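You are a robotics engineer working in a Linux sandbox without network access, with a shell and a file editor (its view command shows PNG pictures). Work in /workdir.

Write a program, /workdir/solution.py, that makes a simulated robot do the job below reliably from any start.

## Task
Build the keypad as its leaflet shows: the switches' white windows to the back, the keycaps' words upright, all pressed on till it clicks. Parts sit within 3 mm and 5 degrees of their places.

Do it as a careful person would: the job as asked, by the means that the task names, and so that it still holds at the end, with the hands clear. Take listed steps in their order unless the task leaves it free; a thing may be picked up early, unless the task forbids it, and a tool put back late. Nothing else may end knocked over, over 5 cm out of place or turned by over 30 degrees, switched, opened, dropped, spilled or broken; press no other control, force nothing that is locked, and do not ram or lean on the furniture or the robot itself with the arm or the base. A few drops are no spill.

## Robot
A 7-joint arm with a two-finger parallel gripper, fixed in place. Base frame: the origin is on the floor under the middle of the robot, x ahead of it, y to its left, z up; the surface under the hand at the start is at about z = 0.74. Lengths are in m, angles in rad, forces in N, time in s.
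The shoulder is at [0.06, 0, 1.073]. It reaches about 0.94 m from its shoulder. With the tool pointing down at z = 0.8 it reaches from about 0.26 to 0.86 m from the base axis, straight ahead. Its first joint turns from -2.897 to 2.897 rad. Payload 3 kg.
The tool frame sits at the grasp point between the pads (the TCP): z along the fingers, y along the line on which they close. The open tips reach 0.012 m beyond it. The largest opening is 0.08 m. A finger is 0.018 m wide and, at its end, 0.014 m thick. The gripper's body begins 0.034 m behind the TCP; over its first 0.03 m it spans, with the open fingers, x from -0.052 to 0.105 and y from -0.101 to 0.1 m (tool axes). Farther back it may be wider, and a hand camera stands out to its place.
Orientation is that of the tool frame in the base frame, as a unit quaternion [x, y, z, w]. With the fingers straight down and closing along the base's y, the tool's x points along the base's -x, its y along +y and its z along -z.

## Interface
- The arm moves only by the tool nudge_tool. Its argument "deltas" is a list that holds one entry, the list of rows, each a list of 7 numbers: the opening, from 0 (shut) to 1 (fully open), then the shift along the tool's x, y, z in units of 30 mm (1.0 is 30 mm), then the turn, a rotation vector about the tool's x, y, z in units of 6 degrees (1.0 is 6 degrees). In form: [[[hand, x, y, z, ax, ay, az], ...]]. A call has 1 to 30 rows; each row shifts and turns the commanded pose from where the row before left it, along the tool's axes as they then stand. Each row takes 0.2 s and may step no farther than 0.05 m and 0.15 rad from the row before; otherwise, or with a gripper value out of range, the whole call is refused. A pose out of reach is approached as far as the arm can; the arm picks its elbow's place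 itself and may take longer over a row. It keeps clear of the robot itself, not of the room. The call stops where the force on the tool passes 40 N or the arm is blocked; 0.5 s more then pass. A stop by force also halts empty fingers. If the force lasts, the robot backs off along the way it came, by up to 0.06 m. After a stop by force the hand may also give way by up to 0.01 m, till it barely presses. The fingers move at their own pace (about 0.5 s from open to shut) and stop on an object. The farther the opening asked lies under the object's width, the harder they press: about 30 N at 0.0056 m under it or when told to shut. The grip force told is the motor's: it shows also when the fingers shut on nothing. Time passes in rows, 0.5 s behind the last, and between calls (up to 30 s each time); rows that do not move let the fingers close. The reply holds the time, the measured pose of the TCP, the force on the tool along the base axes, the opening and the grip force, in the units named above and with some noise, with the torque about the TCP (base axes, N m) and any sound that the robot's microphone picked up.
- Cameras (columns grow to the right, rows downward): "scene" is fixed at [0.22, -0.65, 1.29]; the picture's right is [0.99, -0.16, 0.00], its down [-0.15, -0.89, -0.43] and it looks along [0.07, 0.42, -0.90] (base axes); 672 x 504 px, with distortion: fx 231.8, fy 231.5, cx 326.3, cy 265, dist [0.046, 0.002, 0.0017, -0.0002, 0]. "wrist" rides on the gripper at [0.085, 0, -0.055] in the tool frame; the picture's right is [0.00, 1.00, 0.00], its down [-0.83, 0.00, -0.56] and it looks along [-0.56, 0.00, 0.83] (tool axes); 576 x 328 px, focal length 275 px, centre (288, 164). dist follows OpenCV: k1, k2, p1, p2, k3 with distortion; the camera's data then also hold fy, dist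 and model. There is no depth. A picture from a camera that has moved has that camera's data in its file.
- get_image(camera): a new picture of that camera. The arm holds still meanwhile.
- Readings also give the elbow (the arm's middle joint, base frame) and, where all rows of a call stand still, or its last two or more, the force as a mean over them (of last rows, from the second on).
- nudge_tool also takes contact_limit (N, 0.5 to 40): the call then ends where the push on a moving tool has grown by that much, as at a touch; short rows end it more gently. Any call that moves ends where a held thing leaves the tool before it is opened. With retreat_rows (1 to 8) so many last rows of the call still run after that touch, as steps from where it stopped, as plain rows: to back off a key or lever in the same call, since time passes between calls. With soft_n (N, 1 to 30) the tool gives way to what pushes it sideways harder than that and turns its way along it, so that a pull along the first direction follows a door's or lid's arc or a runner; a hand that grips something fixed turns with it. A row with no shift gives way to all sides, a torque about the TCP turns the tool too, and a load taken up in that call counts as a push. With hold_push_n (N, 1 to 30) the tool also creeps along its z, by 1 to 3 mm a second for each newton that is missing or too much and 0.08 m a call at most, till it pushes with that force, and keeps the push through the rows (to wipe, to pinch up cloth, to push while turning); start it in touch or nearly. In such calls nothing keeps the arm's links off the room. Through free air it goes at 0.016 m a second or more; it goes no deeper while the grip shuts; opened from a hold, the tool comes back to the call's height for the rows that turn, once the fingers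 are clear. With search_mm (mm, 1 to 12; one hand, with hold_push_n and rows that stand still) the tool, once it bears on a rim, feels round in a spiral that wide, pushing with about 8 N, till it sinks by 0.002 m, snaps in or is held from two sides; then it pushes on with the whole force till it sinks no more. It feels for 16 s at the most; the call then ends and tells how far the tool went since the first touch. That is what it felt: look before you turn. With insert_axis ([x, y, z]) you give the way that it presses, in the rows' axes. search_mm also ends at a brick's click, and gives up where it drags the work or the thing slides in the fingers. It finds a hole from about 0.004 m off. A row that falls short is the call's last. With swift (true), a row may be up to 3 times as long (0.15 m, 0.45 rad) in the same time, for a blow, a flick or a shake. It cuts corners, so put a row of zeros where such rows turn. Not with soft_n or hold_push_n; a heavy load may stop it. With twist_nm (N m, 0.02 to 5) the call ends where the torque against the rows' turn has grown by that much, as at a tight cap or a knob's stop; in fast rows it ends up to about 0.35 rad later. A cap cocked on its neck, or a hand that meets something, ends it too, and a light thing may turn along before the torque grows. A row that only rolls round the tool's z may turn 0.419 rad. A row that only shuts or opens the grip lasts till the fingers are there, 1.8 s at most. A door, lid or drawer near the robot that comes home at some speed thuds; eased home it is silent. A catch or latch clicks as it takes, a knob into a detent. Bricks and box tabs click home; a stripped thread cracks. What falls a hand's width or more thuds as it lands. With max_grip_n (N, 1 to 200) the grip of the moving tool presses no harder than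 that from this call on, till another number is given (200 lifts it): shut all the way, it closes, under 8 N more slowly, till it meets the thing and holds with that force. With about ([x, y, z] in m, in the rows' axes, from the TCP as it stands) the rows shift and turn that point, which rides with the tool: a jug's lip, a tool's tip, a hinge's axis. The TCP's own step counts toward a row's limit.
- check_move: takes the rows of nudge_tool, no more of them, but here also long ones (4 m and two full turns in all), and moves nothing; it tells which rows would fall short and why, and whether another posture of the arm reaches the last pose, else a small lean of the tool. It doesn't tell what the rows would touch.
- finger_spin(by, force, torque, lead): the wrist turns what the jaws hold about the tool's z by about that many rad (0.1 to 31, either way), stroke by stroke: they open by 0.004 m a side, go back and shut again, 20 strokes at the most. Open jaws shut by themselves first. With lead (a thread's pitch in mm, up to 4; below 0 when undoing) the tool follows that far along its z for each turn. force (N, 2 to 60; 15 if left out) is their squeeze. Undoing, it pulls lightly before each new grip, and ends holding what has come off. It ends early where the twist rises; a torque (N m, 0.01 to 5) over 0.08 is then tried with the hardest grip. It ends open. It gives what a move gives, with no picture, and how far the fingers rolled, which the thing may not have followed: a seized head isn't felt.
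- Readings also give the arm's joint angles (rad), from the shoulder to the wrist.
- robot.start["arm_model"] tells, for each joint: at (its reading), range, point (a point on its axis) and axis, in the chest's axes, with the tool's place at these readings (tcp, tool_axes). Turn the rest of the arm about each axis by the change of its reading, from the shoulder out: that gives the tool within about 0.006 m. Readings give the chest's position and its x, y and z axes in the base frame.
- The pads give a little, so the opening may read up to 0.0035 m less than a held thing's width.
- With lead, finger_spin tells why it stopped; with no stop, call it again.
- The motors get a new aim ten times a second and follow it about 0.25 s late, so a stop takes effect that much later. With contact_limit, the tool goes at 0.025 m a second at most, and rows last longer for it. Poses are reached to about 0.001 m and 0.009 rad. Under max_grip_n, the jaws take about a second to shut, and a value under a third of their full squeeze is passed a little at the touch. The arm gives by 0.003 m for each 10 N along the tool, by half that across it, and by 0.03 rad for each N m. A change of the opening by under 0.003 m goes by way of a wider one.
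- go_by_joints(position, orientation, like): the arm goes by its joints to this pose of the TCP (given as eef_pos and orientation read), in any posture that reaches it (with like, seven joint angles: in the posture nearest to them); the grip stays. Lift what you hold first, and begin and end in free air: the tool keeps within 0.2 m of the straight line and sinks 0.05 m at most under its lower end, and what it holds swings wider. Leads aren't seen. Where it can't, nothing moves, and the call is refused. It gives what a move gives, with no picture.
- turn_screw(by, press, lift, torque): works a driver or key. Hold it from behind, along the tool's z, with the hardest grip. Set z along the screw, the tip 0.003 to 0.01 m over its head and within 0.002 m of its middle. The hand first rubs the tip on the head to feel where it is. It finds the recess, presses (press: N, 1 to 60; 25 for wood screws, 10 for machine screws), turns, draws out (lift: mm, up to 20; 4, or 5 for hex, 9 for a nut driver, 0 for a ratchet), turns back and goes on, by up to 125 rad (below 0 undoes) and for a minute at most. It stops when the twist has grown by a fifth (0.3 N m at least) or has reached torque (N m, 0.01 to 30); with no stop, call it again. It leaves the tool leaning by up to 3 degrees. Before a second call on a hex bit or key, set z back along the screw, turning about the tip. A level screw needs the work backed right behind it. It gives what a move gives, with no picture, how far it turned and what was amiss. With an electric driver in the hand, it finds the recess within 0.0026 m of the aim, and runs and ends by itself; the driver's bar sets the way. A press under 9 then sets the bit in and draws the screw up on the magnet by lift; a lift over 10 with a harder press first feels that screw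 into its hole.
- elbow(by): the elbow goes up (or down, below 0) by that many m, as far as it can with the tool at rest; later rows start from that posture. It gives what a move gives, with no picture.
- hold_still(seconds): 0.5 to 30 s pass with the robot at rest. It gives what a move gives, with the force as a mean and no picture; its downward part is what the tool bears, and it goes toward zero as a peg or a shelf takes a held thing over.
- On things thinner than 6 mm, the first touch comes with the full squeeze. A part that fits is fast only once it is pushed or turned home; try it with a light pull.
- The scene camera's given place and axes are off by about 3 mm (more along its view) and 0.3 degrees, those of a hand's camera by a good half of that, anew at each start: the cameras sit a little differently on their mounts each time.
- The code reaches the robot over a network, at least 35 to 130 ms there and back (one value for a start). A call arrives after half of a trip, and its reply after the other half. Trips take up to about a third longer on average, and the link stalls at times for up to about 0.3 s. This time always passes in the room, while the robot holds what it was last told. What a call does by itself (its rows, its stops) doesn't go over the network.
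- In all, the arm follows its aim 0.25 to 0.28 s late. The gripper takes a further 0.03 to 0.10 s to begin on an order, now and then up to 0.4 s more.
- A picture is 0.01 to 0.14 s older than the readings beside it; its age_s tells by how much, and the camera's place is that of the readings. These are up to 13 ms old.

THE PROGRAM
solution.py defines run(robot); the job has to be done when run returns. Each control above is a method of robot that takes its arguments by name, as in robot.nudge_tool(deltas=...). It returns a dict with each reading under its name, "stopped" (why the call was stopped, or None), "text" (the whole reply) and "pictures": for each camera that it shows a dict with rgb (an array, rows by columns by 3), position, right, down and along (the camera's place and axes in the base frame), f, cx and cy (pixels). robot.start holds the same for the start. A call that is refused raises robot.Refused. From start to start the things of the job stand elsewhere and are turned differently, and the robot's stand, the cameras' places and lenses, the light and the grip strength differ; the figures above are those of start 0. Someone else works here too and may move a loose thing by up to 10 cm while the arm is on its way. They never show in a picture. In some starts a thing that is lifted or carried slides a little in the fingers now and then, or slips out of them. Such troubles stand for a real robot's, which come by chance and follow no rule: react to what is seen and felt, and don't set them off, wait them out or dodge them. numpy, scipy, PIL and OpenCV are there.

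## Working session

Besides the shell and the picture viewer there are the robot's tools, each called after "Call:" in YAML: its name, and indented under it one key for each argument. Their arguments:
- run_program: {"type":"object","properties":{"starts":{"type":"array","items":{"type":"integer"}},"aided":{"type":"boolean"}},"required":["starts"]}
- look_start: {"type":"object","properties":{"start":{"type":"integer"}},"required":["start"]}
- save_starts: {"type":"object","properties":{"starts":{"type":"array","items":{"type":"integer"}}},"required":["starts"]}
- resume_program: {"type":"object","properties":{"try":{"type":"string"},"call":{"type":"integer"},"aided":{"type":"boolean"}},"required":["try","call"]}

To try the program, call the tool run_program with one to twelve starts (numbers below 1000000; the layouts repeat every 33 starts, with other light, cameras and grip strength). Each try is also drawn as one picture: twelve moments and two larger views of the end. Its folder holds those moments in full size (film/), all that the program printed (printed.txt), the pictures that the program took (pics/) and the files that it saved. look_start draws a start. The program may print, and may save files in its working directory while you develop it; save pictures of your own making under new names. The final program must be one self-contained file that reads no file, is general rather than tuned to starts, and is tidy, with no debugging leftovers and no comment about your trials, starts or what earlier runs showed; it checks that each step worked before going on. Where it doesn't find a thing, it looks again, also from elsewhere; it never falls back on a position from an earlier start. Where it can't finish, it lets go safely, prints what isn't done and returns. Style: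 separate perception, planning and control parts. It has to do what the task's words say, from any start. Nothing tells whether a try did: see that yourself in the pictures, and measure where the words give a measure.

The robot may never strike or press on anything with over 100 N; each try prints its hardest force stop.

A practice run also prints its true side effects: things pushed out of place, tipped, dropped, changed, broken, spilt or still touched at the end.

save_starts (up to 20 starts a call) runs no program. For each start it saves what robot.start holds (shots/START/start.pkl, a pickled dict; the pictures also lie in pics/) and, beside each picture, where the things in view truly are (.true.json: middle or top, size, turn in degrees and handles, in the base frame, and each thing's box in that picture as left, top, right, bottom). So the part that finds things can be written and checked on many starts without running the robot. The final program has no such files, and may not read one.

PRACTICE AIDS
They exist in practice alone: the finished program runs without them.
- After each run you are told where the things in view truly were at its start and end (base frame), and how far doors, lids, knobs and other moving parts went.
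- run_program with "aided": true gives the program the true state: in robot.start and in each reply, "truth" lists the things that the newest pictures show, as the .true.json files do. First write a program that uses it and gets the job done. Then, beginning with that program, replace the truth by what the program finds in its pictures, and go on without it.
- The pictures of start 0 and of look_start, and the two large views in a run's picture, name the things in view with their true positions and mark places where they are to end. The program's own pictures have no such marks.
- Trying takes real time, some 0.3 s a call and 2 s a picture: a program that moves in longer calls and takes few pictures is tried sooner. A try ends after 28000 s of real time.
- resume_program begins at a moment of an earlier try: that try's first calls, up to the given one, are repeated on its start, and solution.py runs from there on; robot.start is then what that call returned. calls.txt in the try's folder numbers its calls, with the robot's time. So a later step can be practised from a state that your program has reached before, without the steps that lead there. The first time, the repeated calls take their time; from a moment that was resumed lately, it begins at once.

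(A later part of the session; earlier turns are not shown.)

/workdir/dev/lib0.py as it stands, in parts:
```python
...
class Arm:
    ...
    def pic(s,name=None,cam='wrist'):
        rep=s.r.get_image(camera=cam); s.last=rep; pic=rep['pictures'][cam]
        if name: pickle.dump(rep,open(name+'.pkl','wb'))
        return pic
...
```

Call:
run_program:
  starts: [25]

```text
start 25: the program ran to its end; ended at 121 s after 111 calls; force stops 0; side effects: none; picture: runs/007_start25/film.png
truly, at the start (base frame, m): keypad board middle [0.707, -0.074, 0.765], turned 49.0 degrees; switch plate middle [0.759, -0.054, 0.754], turned -90.0 degrees; key switch middle [0.669, 0.217, 0.749], turned 99.0 degrees; red keycap middle [0.352, -0.246, 0.745], turned 3.0 degrees; key switch middle [0.637, 0.051, 0.749], turned 7.0 degrees; green keycap middle [0.656, -0.209, 0.751], turned 153.0 degrees; key switch middle [0.575, 0.146, 0.754], turned -172.0 degrees; yellow keycap middle [0.777, 0.104, 0.745], turned -169.0 degrees; key switch middle [0.482, 0.066, 0.749], turned 97.0 degrees; blue keycap middle [0.454, -0.196, 0.745], turned -175.0 degrees; key switch middle [0.484, -0.087, 0.749], turned 45.0 degrees; white keycap middle [0.423, -0.001, 0.745], turned 91.0 degrees; key switch middle [0.471, 0.009, 0.749], turned -130.0 degrees; purple keycap middle [0.399, -0.091, 0.745], turned -154.0 degrees; key switch middle [0.653, 0.267, 0.749], turned 143.0 degrees; orange keycap middle [0.747, -0.265, 0.745], turned 80.0 degrees
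truly, at the end (base frame, m): keypad board middle [0.707, -0.074, 0.765], turned 49.0 degrees; switch plate middle [0.759, -0.054, 0.754], turned -90.0 degrees; key switch middle [0.669, 0.217, 0.749], turned 99.0 degrees; red keycap middle [0.352, -0.246, 0.745], turned 3.0 degrees; key switch middle [0.637, 0.051, 0.749], turned 7.0 degrees; green keycap middle [0.656, -0.209, 0.751], turned 153.0 degrees; key switch middle [0.575, 0.146, 0.754], turned -172.0 degrees; yellow keycap middle [0.777, 0.104, 0.745], turned -169.0 degrees; key switch middle [0.482, 0.066, 0.749], turned 97.0 degrees; blue keycap middle [0.454, -0.196, 0.745], turned -175.0 degrees; key switch middle [0.484, -0.087, 0.749], turned 45.0 degrees; white keycap middle [0.423, -0.001, 0.745], turned 91.0 degrees; key switch middle [0.436, 0.075, 0.748], turned -101.0 degrees; purple keycap middle [0.399, -0.091, 0.745], turned -154.0 degrees; key switch middle [0.653, 0.267, 0.749], turned 143.0 degrees; orange keycap middle [0.747, -0.265, 0.745], turned 80.0 degrees
off 0.0032576262392776893 [0.4667 0.0319 0.8175]
off 0.032823435709405595 [0.4659 0.0346 0.8171]
off 0.0030635266542601916 [0.5991 0.1465 0.8273]
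```

View /tmp/a.png

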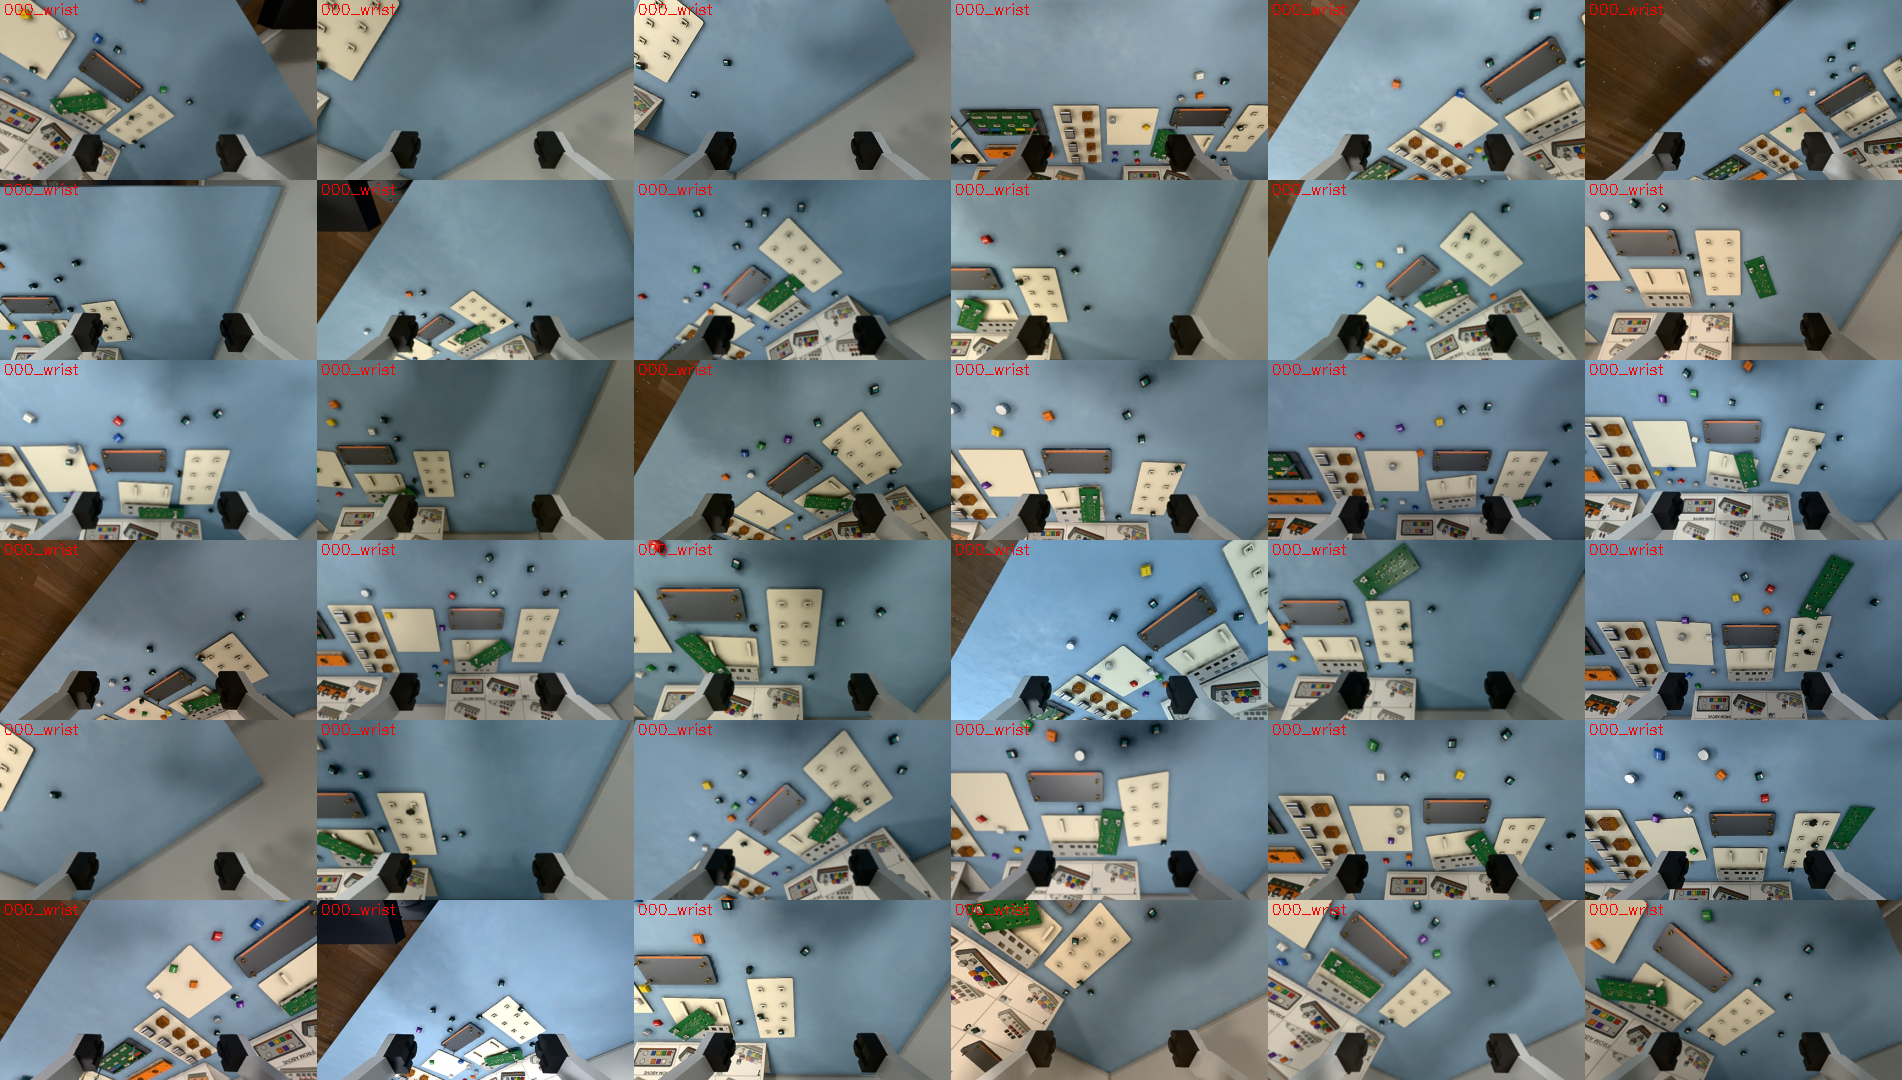

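```bash
cd /workdir; grep -h -o '{"name": "knurled[^}]*}' shots/*/pics/*.true.json; cat > dev/crops.py <<'E'
import sys,pickle,cv2,numpy as np
log=pickle.load(open(sys.argv[1],'rb')); name=sys.argv[2]; w,h,sc,cols=int(sys.argv[3]),int(sys.argv[4]),float(sys.argv[5]),int(sys.argv[6])
ims=[]
for i,(n,p,r) in enumerate(log):
    if n!=name: continue
    im=p['rgb'][max(0,164-h):164+h,max(0,288-w):288+w,::-1].astype(np.float32)/255
    if len(sys.argv)>7: im=im**float(sys.argv[7])
    im=cv2.resize((im*255).astype(np.uint8),None,fx=sc,fy=sc,interpolation=cv2.INTER_CUBIC); cv2.putText(im,str(i),(3,14),0,0.5,(0,0,255),1); ims.append(im)
while len(ims)%cols: ims.append(ims[0]*0)
cv2.imwrite('/tmp/a.png',np.vstack([np.hstack(ims[i:i+cols]) for i in range(0,len(ims),cols)]))
E
python3 dev/crops.py runs/007_start25/log.pkl sw 45 45 4 5 0.6; cp /tmp/a.png /tmp/b.png; python3 dev/crops.py runs/007_start25/log.pkl blue 40 40 4 5 0.8; cp /tmp/a.png /tmp/c.png;  python3 dev/crops.py runs/007_start25/log.pkl sw2 40 40 5 4 0.55
```

```text
{"name": "knurled knob", "centre": [0.857, 0.374, 0.748], "size": [0.02, 0.02, 0.016], "yaw": -66.0, "tilt": 0, "foot_top_z": [0.74, 0.756], "box": [392, 269, 398, 275]}
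{"name": "knurled knob", "centre": [0.857, 0.374, 0.748], "size": [0.02, 0.02, 0.016], "yaw": -66.0, "tilt": 0, "foot_top_z": [0.74, 0.756]}
{"name": "knurled knob", "centre": [0.673, 0.08, 0.748], "size": [0.02, 0.02, 0.016], "yaw": 41.0, "tilt": 0, "foot_top_z": [0.74, 0.756], "box": [309, 400, 315, 408]}
{"name": "knurled knob", "centre": [0.742, 0.174, 0.754], "size": [0.02, 0.02, 0.016], "yaw": -80.0, "tilt": 0, "foot_top_z": [0.746, 0.762], "box": [307, 378, 313, 385]}
{"name": "knurled knob", "centre": [0.673, 0.08, 0.748], "size": [0.02, 0.02, 0.016], "yaw": 41.0, "tilt": 0, "foot_top_z": [0.74, 0.756], "box": [209, 181, 226, 199]}
{"name": "knurled knob", "centre": [0.742, 0.174, 0.754], "size": [0.02, 0.02, 0.016], "yaw": -80.0, "tilt": 0, "foot_top_z": [0.746, 0.762], "box": [280, 220, 294, 237]}
{"name": "knurled knob", "centre": [0.793, 0.356, 0.748], "size": [0.02, 0.02, 0.016], "yaw": -44.0, "tilt": 0, "foot_top_z": [0.74, 0.756], "box": [422, 378, 427, 385]}
{"name": "knurled knob", "centre": [0.793, 0.356, 0.748], "size": [0.02, 0.02, 0.016], "yaw": -44.0, "tilt": 0, "foot_top_z": [0.74, 0.756], "box": [276, 265, 287, 278]}
{"name": "knurled knob", "centre": [0.492, -0.127, 0.748], "size": [0.02, 0.02, 0.016], "yaw": -9.0, "tilt": 0, "foot_top_z": [0.74, 0.756], "box": [233, 358, 241, 367]}
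{"name": "knurled knob", "centre": [0.492, -0.127, 0.748], "size": [0.02, 0.02, 0.016], "yaw": -9.0, "tilt": 0, "foot_top_z": [0.74, 0.756], "box": [410, 172, 428, 188]}
{"name": "knurled knob", "centre": [0.78, -0.324, 0.748], "size": [0.02, 0.02, 0.016], "yaw": -175.0, "tilt": 0, "foot_top_z": [0.74, 0.756], "box": [402, 351, 410, 358]}
{"name": "knurled knob", "centre": [0.653, -0.34, 0.754], "size": [0.02, 0.02, 0.016], "yaw": -17.0, "tilt": 0, "foot_top_z": [0.746, 0.762], "box": [386, 373, 393, 382]}
{"name": "knurled knob", "centre": [0.78, -0.324, 0.748], "size": [0.02, 0.02, 0.016], "yaw": -175.0, "tilt": 0, "foot_top_z": [0.74, 0.756]}
{"name": "knurled knob", "centre": [0.653, -0.34, 0.754], "size": [0.02, 0.02, 0.016], "yaw": -17.0, "tilt": 0, "foot_top_z": [0.746, 0.762]}
```

View /tmp/b.png

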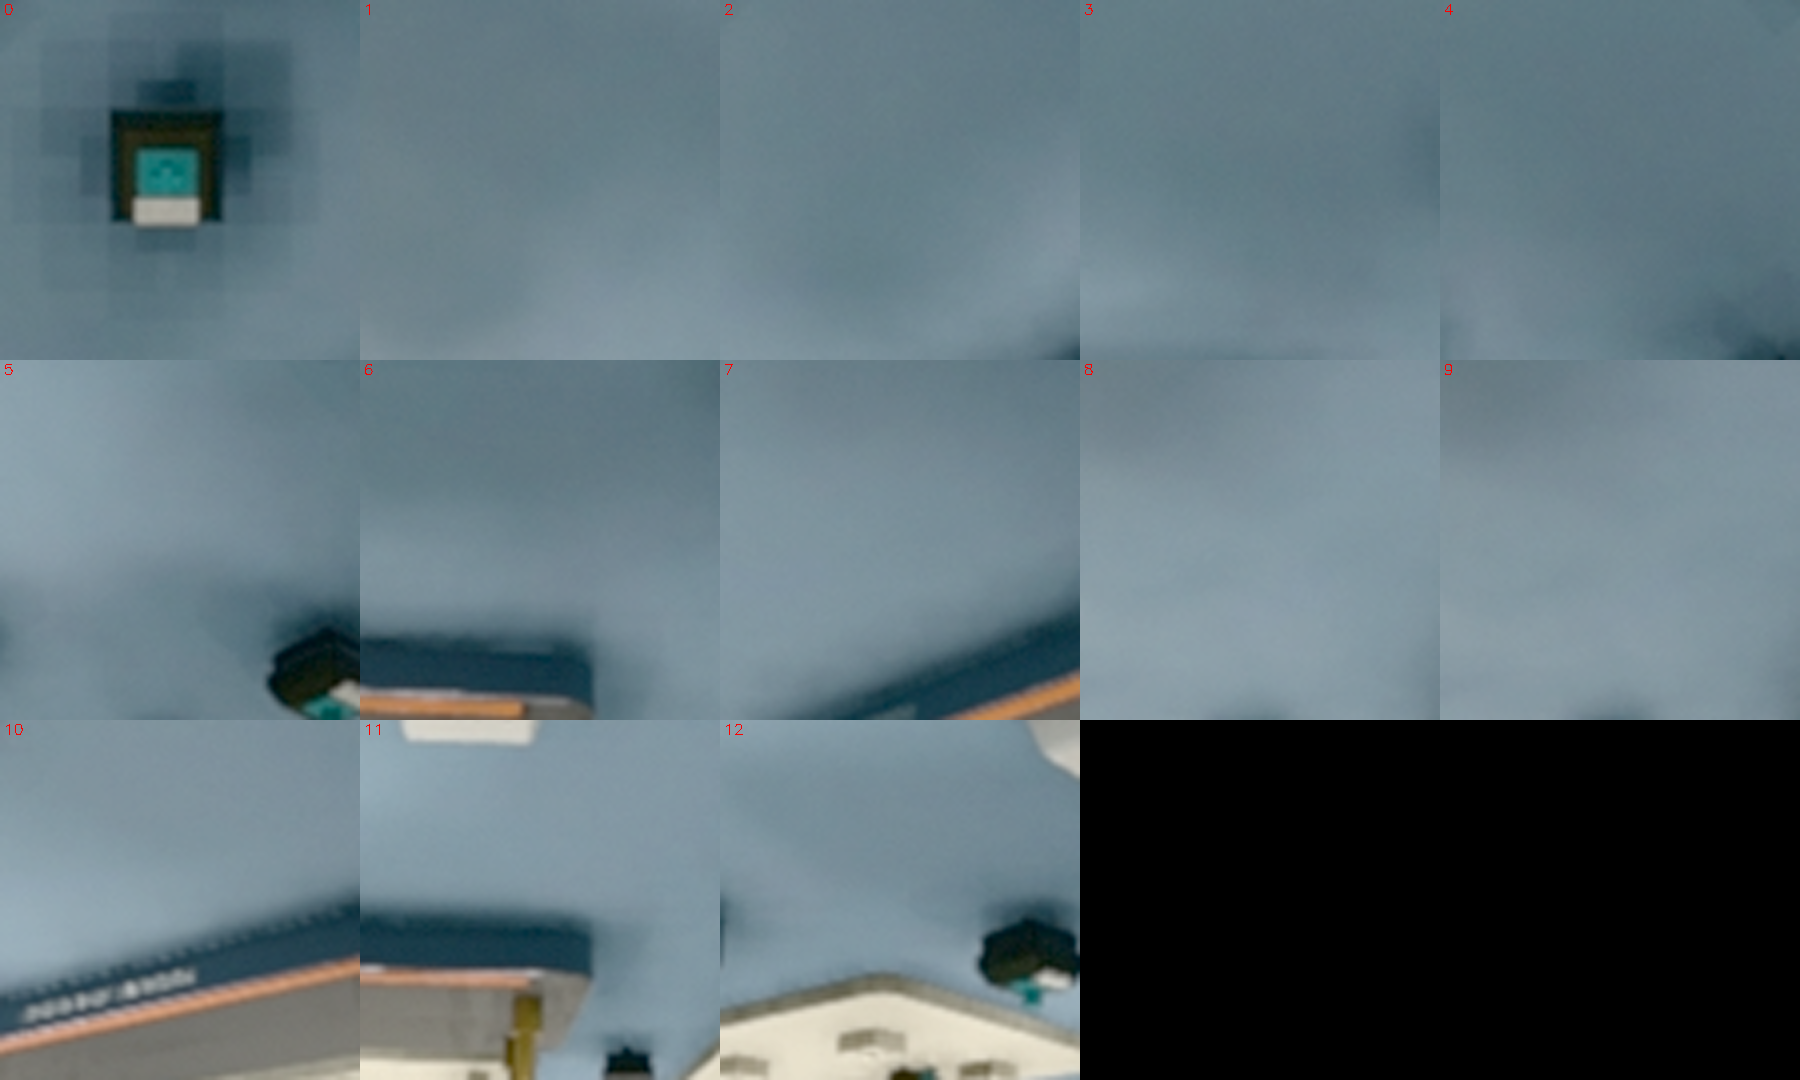

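View /tmp/c.png

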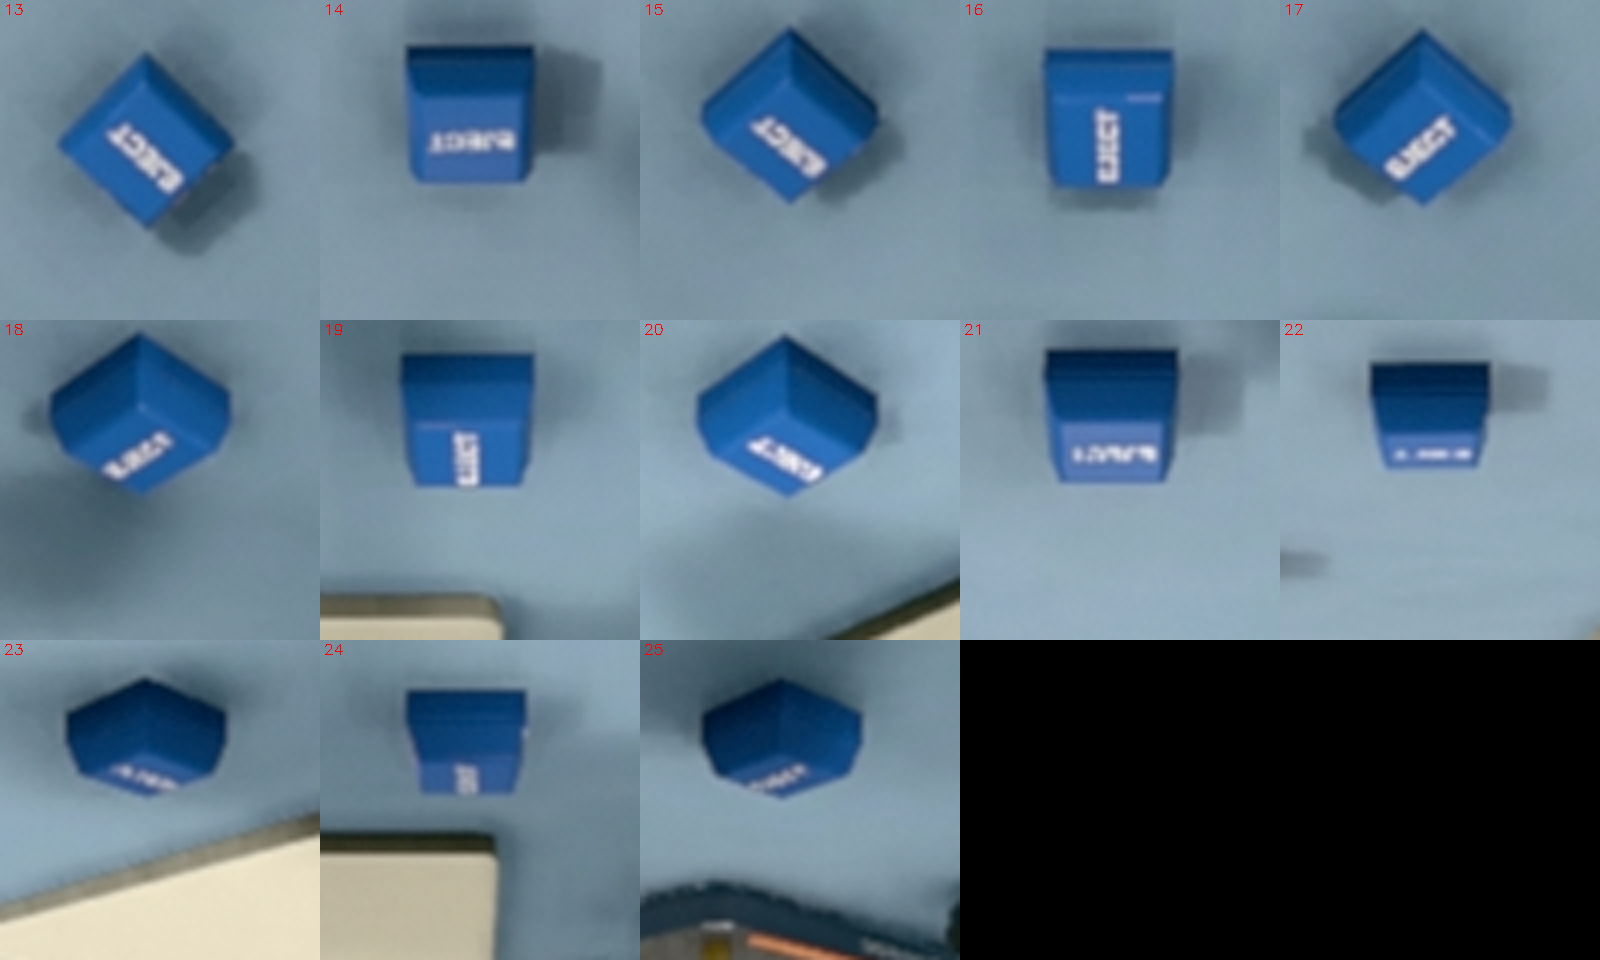

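View /tmp/a.png

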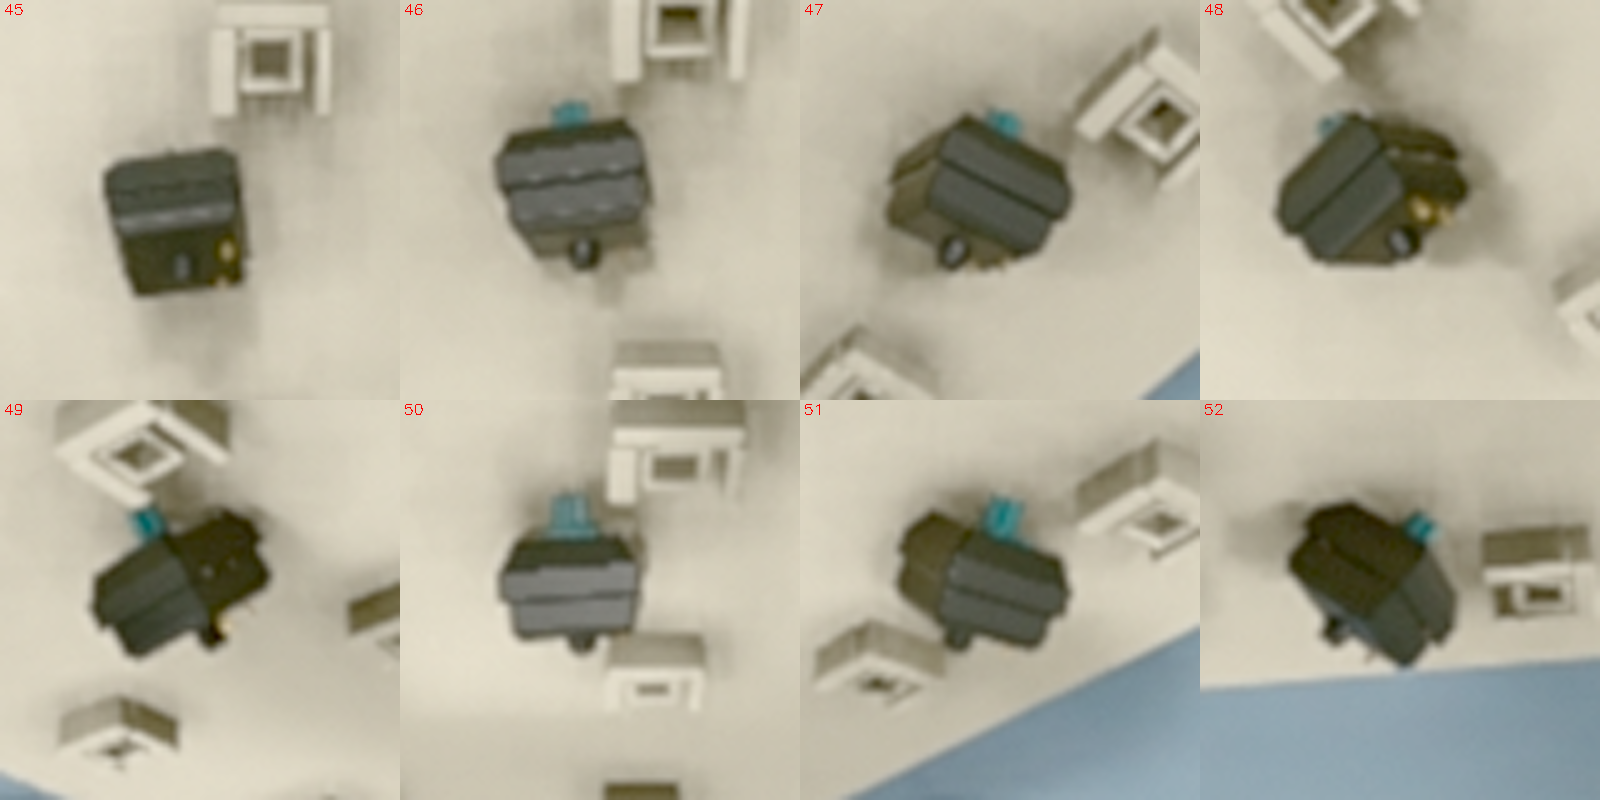

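```bash
cd /workdir; python3 dev/crops.py runs/007_start25/log.pkl base 190 130 1.7 3 0.7; cp /tmp/a.png /tmp/b.png; python3 dev/crops.py runs/007_start25/log.pkl board 190 130 1.7 3 0.8
```

```text
(no output)
```

View /tmp/b.png

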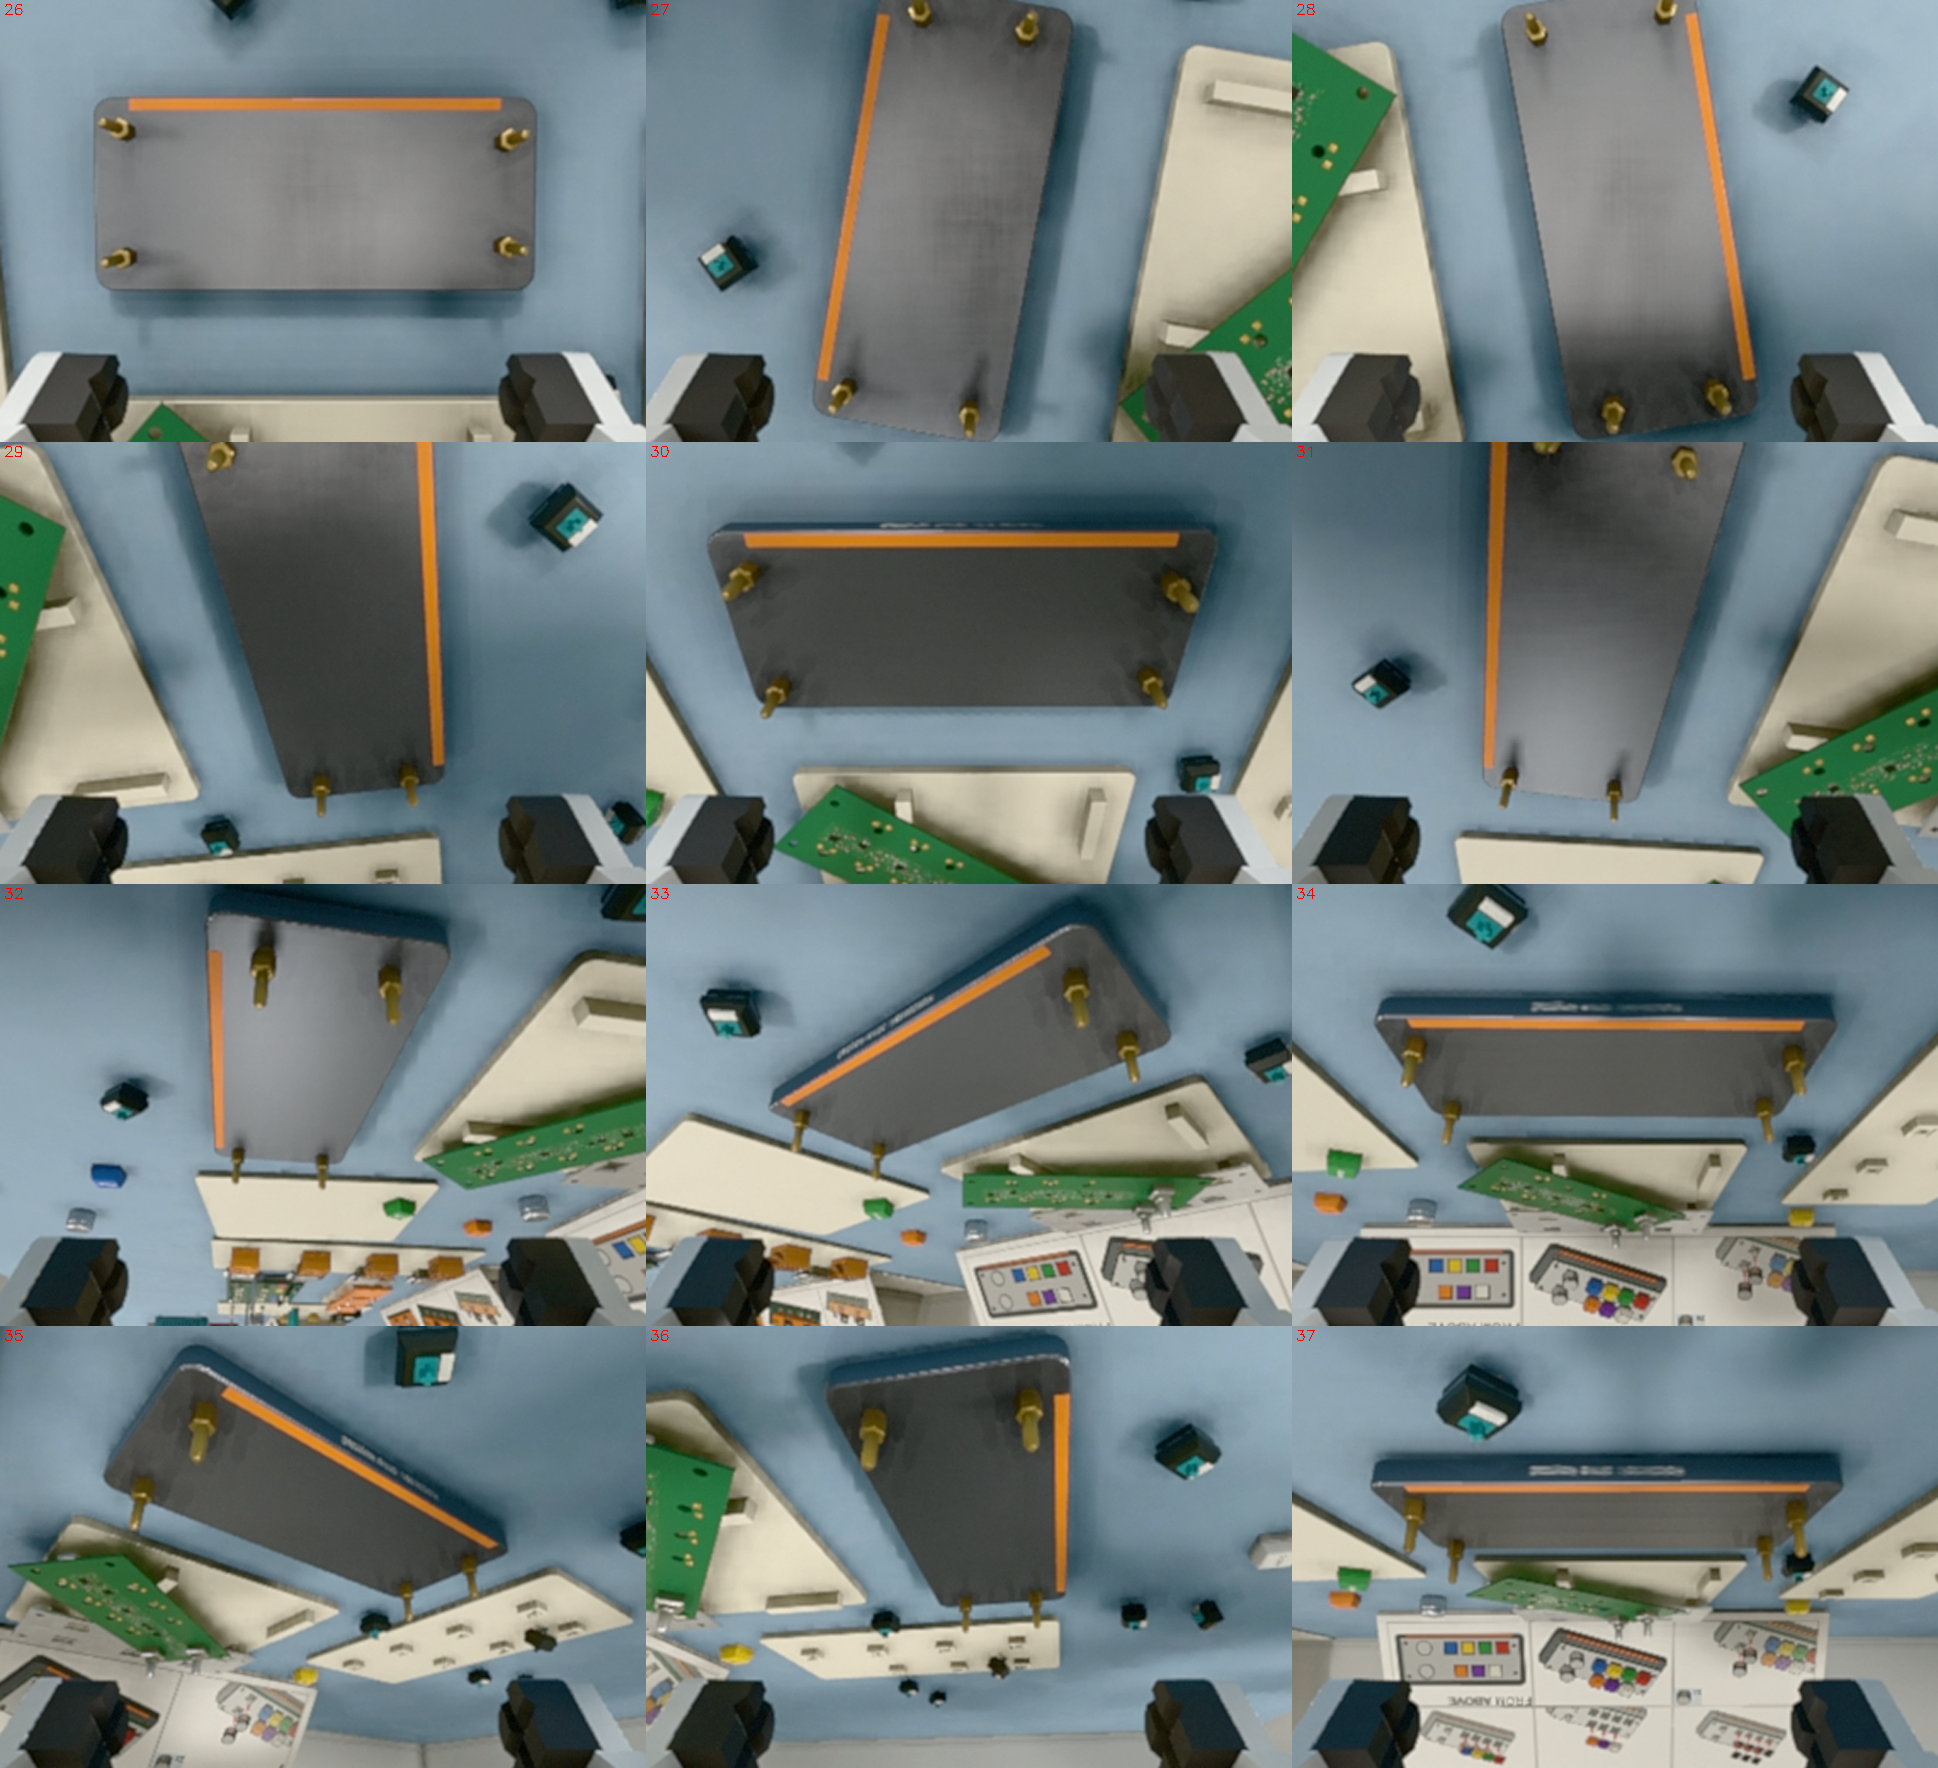

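View /tmp/a.png

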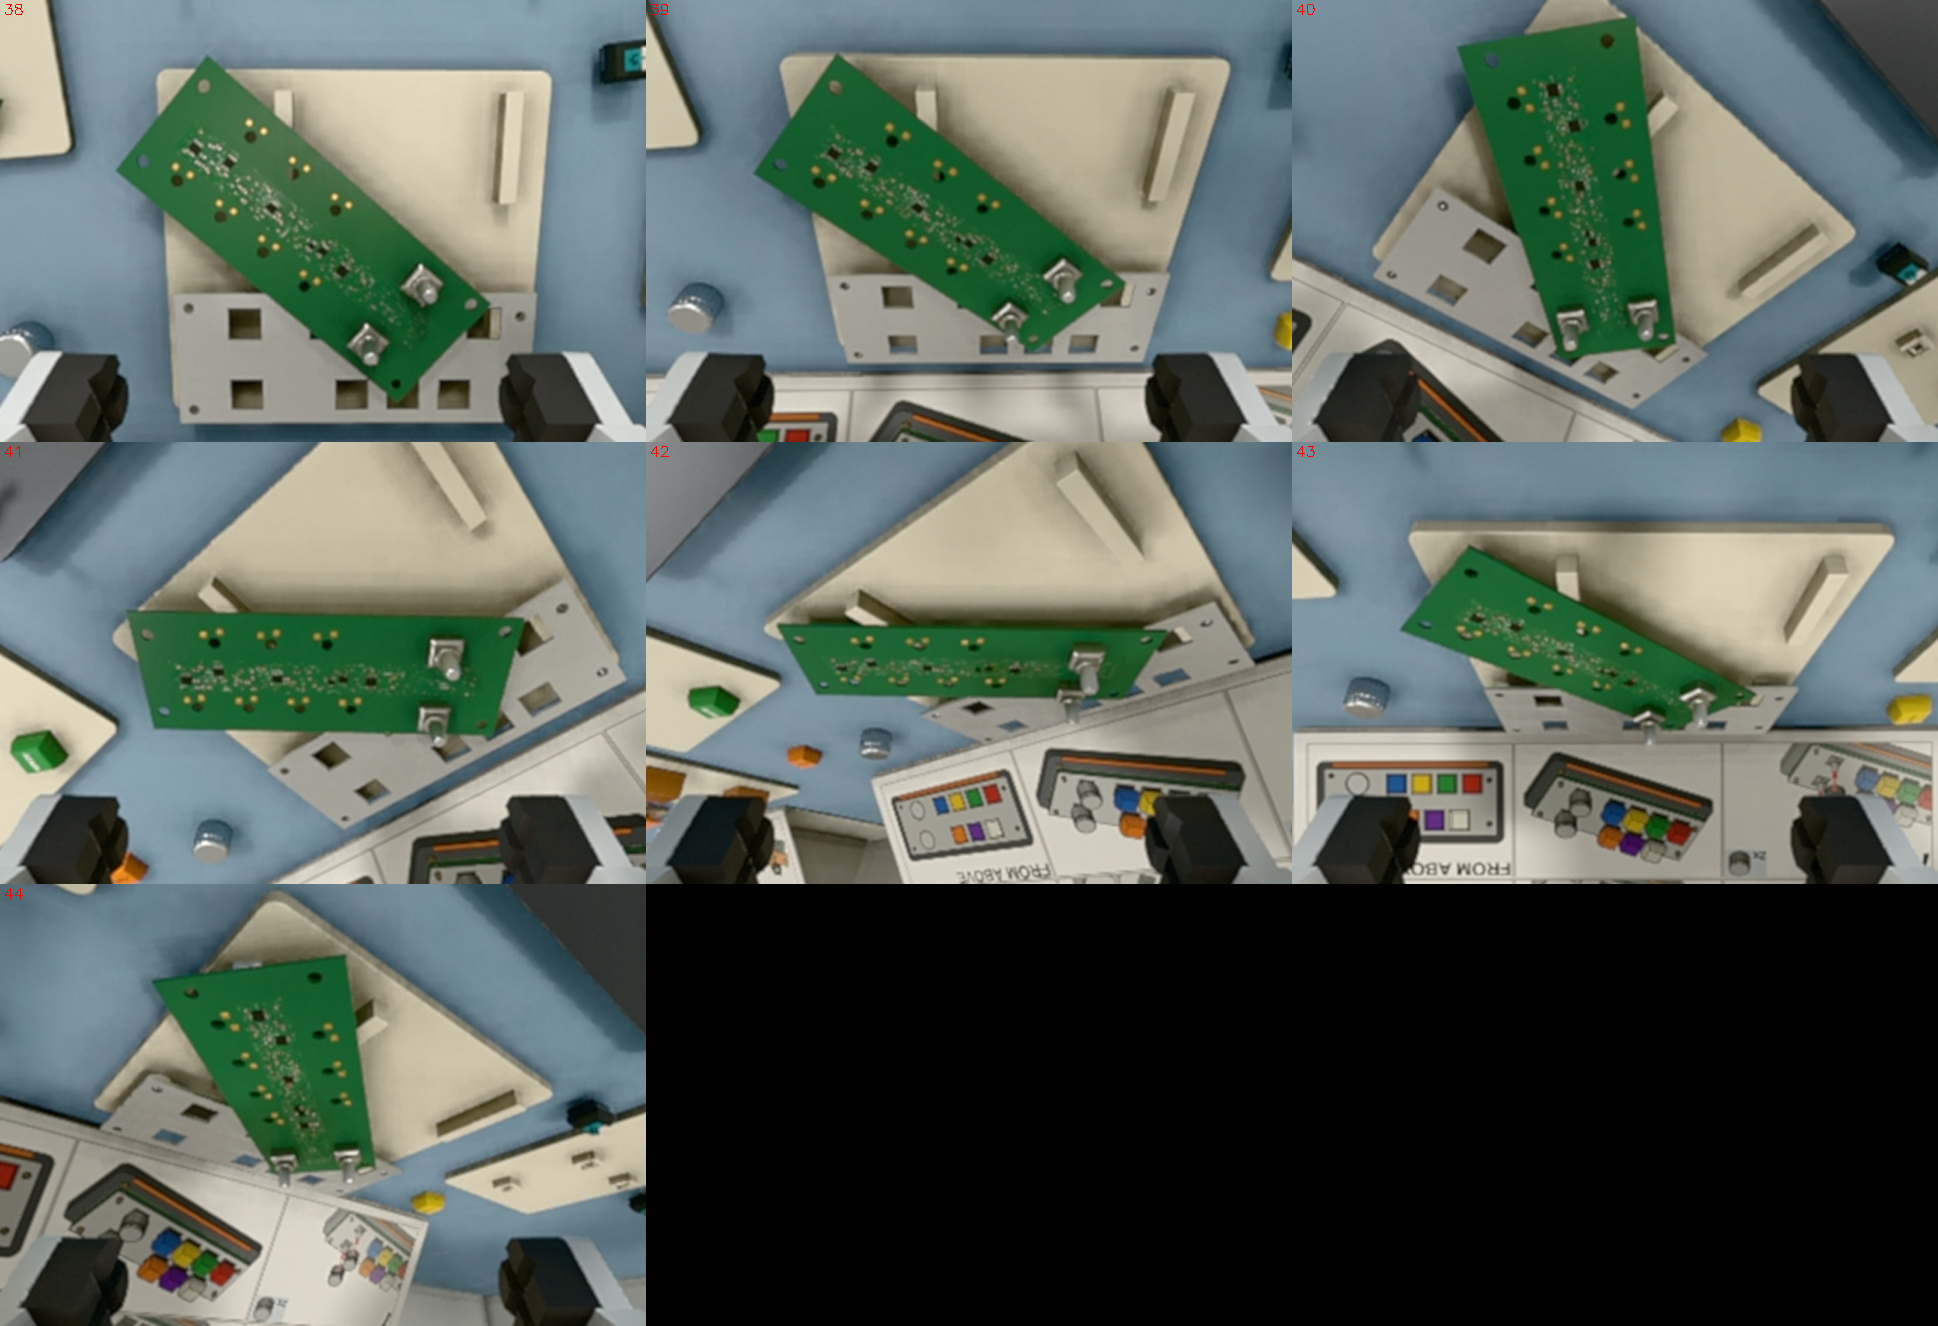

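```bash
cd /workdir; cat > dev/ortho.py <<'E'
import numpy as np,cv2
def ortho(pic,o,ex,ey,w,h,ppm=6,grid=10,gamma=0.7,Rc=None,pc=None):
    """rectify onto plane o + a ex + b ey; a in +-w mm, b in +-h mm (b up)"""
    a,b=np.meshgrid((np.arange(int(2*w*ppm))+.0)/ppm-w,h-(np.arange(int(2*h*ppm))+.0)/ppm)
    P=np.array(o)+1e-3*(a[...,None]*np.array(ex)+b[...,None]*np.array(ey))
    R=np.array([pic['right'],pic['down'],pic['along']]) if Rc is None else Rc
    q=(P-(pic['position'] if pc is None else pc))@R.T
    u=pic['f']*q[...,0]/q[...,2]+pic['cx']-.5; v=pic['f']*q[...,1]/q[...,2]+pic['cy']-.5
    im=((pic['rgb'][...,::-1]/255.)**gamma*255).astype(np.uint8)
    im=cv2.remap(im,u.astype(np.float32),v.astype(np.float32),cv2.INTER_CUBIC)
    if grid:
        ov=im.copy()
        for x in range(-int(w//grid*grid),int(w)+1,grid):
            X=int((x+w)*ppm); cv2.line(ov,(X,0),(X,im.shape[0]),(0,0,255),1); cv2.putText(im,str(x),(X+2,10),0,.35,(0,255,255),1); cv2.putText(ov,str(x),(X+2,10),0,.35,(0,255,255),1)
        for y in range(-int(h//grid*grid),int(h)+1,grid):
            Y=int((h-y)*ppm); cv2.line(ov,(0,Y),(im.shape[1],Y),(0,0,255),1); cv2.putText(im,str(y),(2,Y-2),0,.35,(0,255,255),1); cv2.putText(ov,str(y),(2,Y-2),0,.35,(0,255,255),1)
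        im=cv2.addWeighted(im,.7,ov,.3,0)
    return im
E
python3 - <<'E'
import sys; sys.path.insert(0,'dev')
from ortho import *; import pickle
from lib0 import *
log=pickle.load(open('runs/007_start25/log.pkl','rb'))
for i,(n,p,r) in enumerate(log[:40]):
    R=Rot.from_quat(r['orientation']).as_matrix()
    C=np.array([p['right'],p['down'],p['along']]).T
    if i%4==0: print(i,np.round(R.T@(p['position']-r['eef_pos'])*1000,2),np.round((R.T@C).T.ravel(),4),p['age_s'])
a=ortho(log[26][1],(0.575,-0.054,0.75),(0,-1,0),(1,0,0),90,45,5.3)
b=ortho(log[30][1],(0.575,-0.054,0.75),(0,-1,0),(1,0,0),90,45,5.3)
c=ortho(log[27][1],(0.575,-0.054,0.75),(0,-1,0),(1,0,0),90,45,5.3)
d=ortho(log[37][1],(0.548,-0.054,0.75),(0,-1,0),(0,0,1),90,45,5.3)
yaw=np.radians(49);ex=(np.cos(yaw),np.sin(yaw),0);ey=(-np.sin(yaw),np.cos(yaw),0)
e=ortho(log[38][1],(0.707,-0.074,0.757),ex,ey,90,45,5.3)
f=ortho(log[38][1],(0.759,-0.054,0.757),(0,-1,0),(1,0,0),90,45,5.3)
cv2.imwrite('/tmp/a.png',np.vstack([np.hstack([a,b]),np.hstack([c,d]),np.hstack([e,f])]))
E
```

```text
0 [ 85.03   0.   -55.03] [-2.000e-04  1.000e+00  1.100e-03 -8.279e-01  4.000e-04 -5.608e-01
 -5.609e-01 -9.000e-04  8.279e-01] 0.099
4 [ 84.97  -0.39 -55.28] [-1.4000e-03  1.0001e+00 -1.3000e-03 -8.2780e-01 -1.9000e-03 -5.6090e-01
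 -5.6100e-01  2.0000e-04  8.2790e-01] 0.121
8 [ 84.87   0.2  -54.67] [ 1.000e-03  1.000e+00  1.200e-03 -8.271e-01  1.400e-03 -5.621e-01
 -5.620e-01 -5.000e-04  8.272e-01] 0.102
12 [ 84.83  -0.36 -54.77] [-2.000e-03  1.000e+00  4.000e-04 -8.271e-01 -1.500e-03 -5.621e-01
 -5.621e-01 -1.600e-03  8.271e-01] 0.122
16 [ 8.506e+01 -6.000e-02 -5.493e+01] [-1.800e-03  1.000e+00  7.000e-04 -8.274e-01 -1.100e-03 -5.616e-01
 -5.616e-01 -1.600e-03  8.275e-01] 0.095
20 [ 8.445e+01  6.000e-02 -5.525e+01] [ 1.500e-03  1.000e+00  6.000e-04 -8.281e-01  1.600e-03 -5.605e-01
 -5.604e-01  5.000e-04  8.282e-01] 0.12
24 [ 84.69  -0.15 -54.77] [-1.900e-03  1.000e+00  1.700e-03 -8.277e-01 -7.000e-04 -5.611e-01
 -5.612e-01 -2.300e-03  8.277e-01] 0.101
28 [ 85.3   -0.19 -54.85] [-0.0011  1.     -0.0023 -0.8268 -0.002  -0.5625 -0.5625  0.0013  0.8268] 0.116
32 [ 85.15   0.63 -54.69] [-3.000e-04  1.000e+00  7.000e-04 -8.268e-01  2.000e-04 -5.626e-01
 -5.625e-01 -8.000e-04  8.267e-01] 0.101
36 [ 85.45  -0.22 -54.6 ] [-1.300e-03  1.000e+00 -1.200e-03 -8.259e-01 -1.600e-03 -5.638e-01
 -5.638e-01  3.000e-04  8.260e-01] 0.099
```

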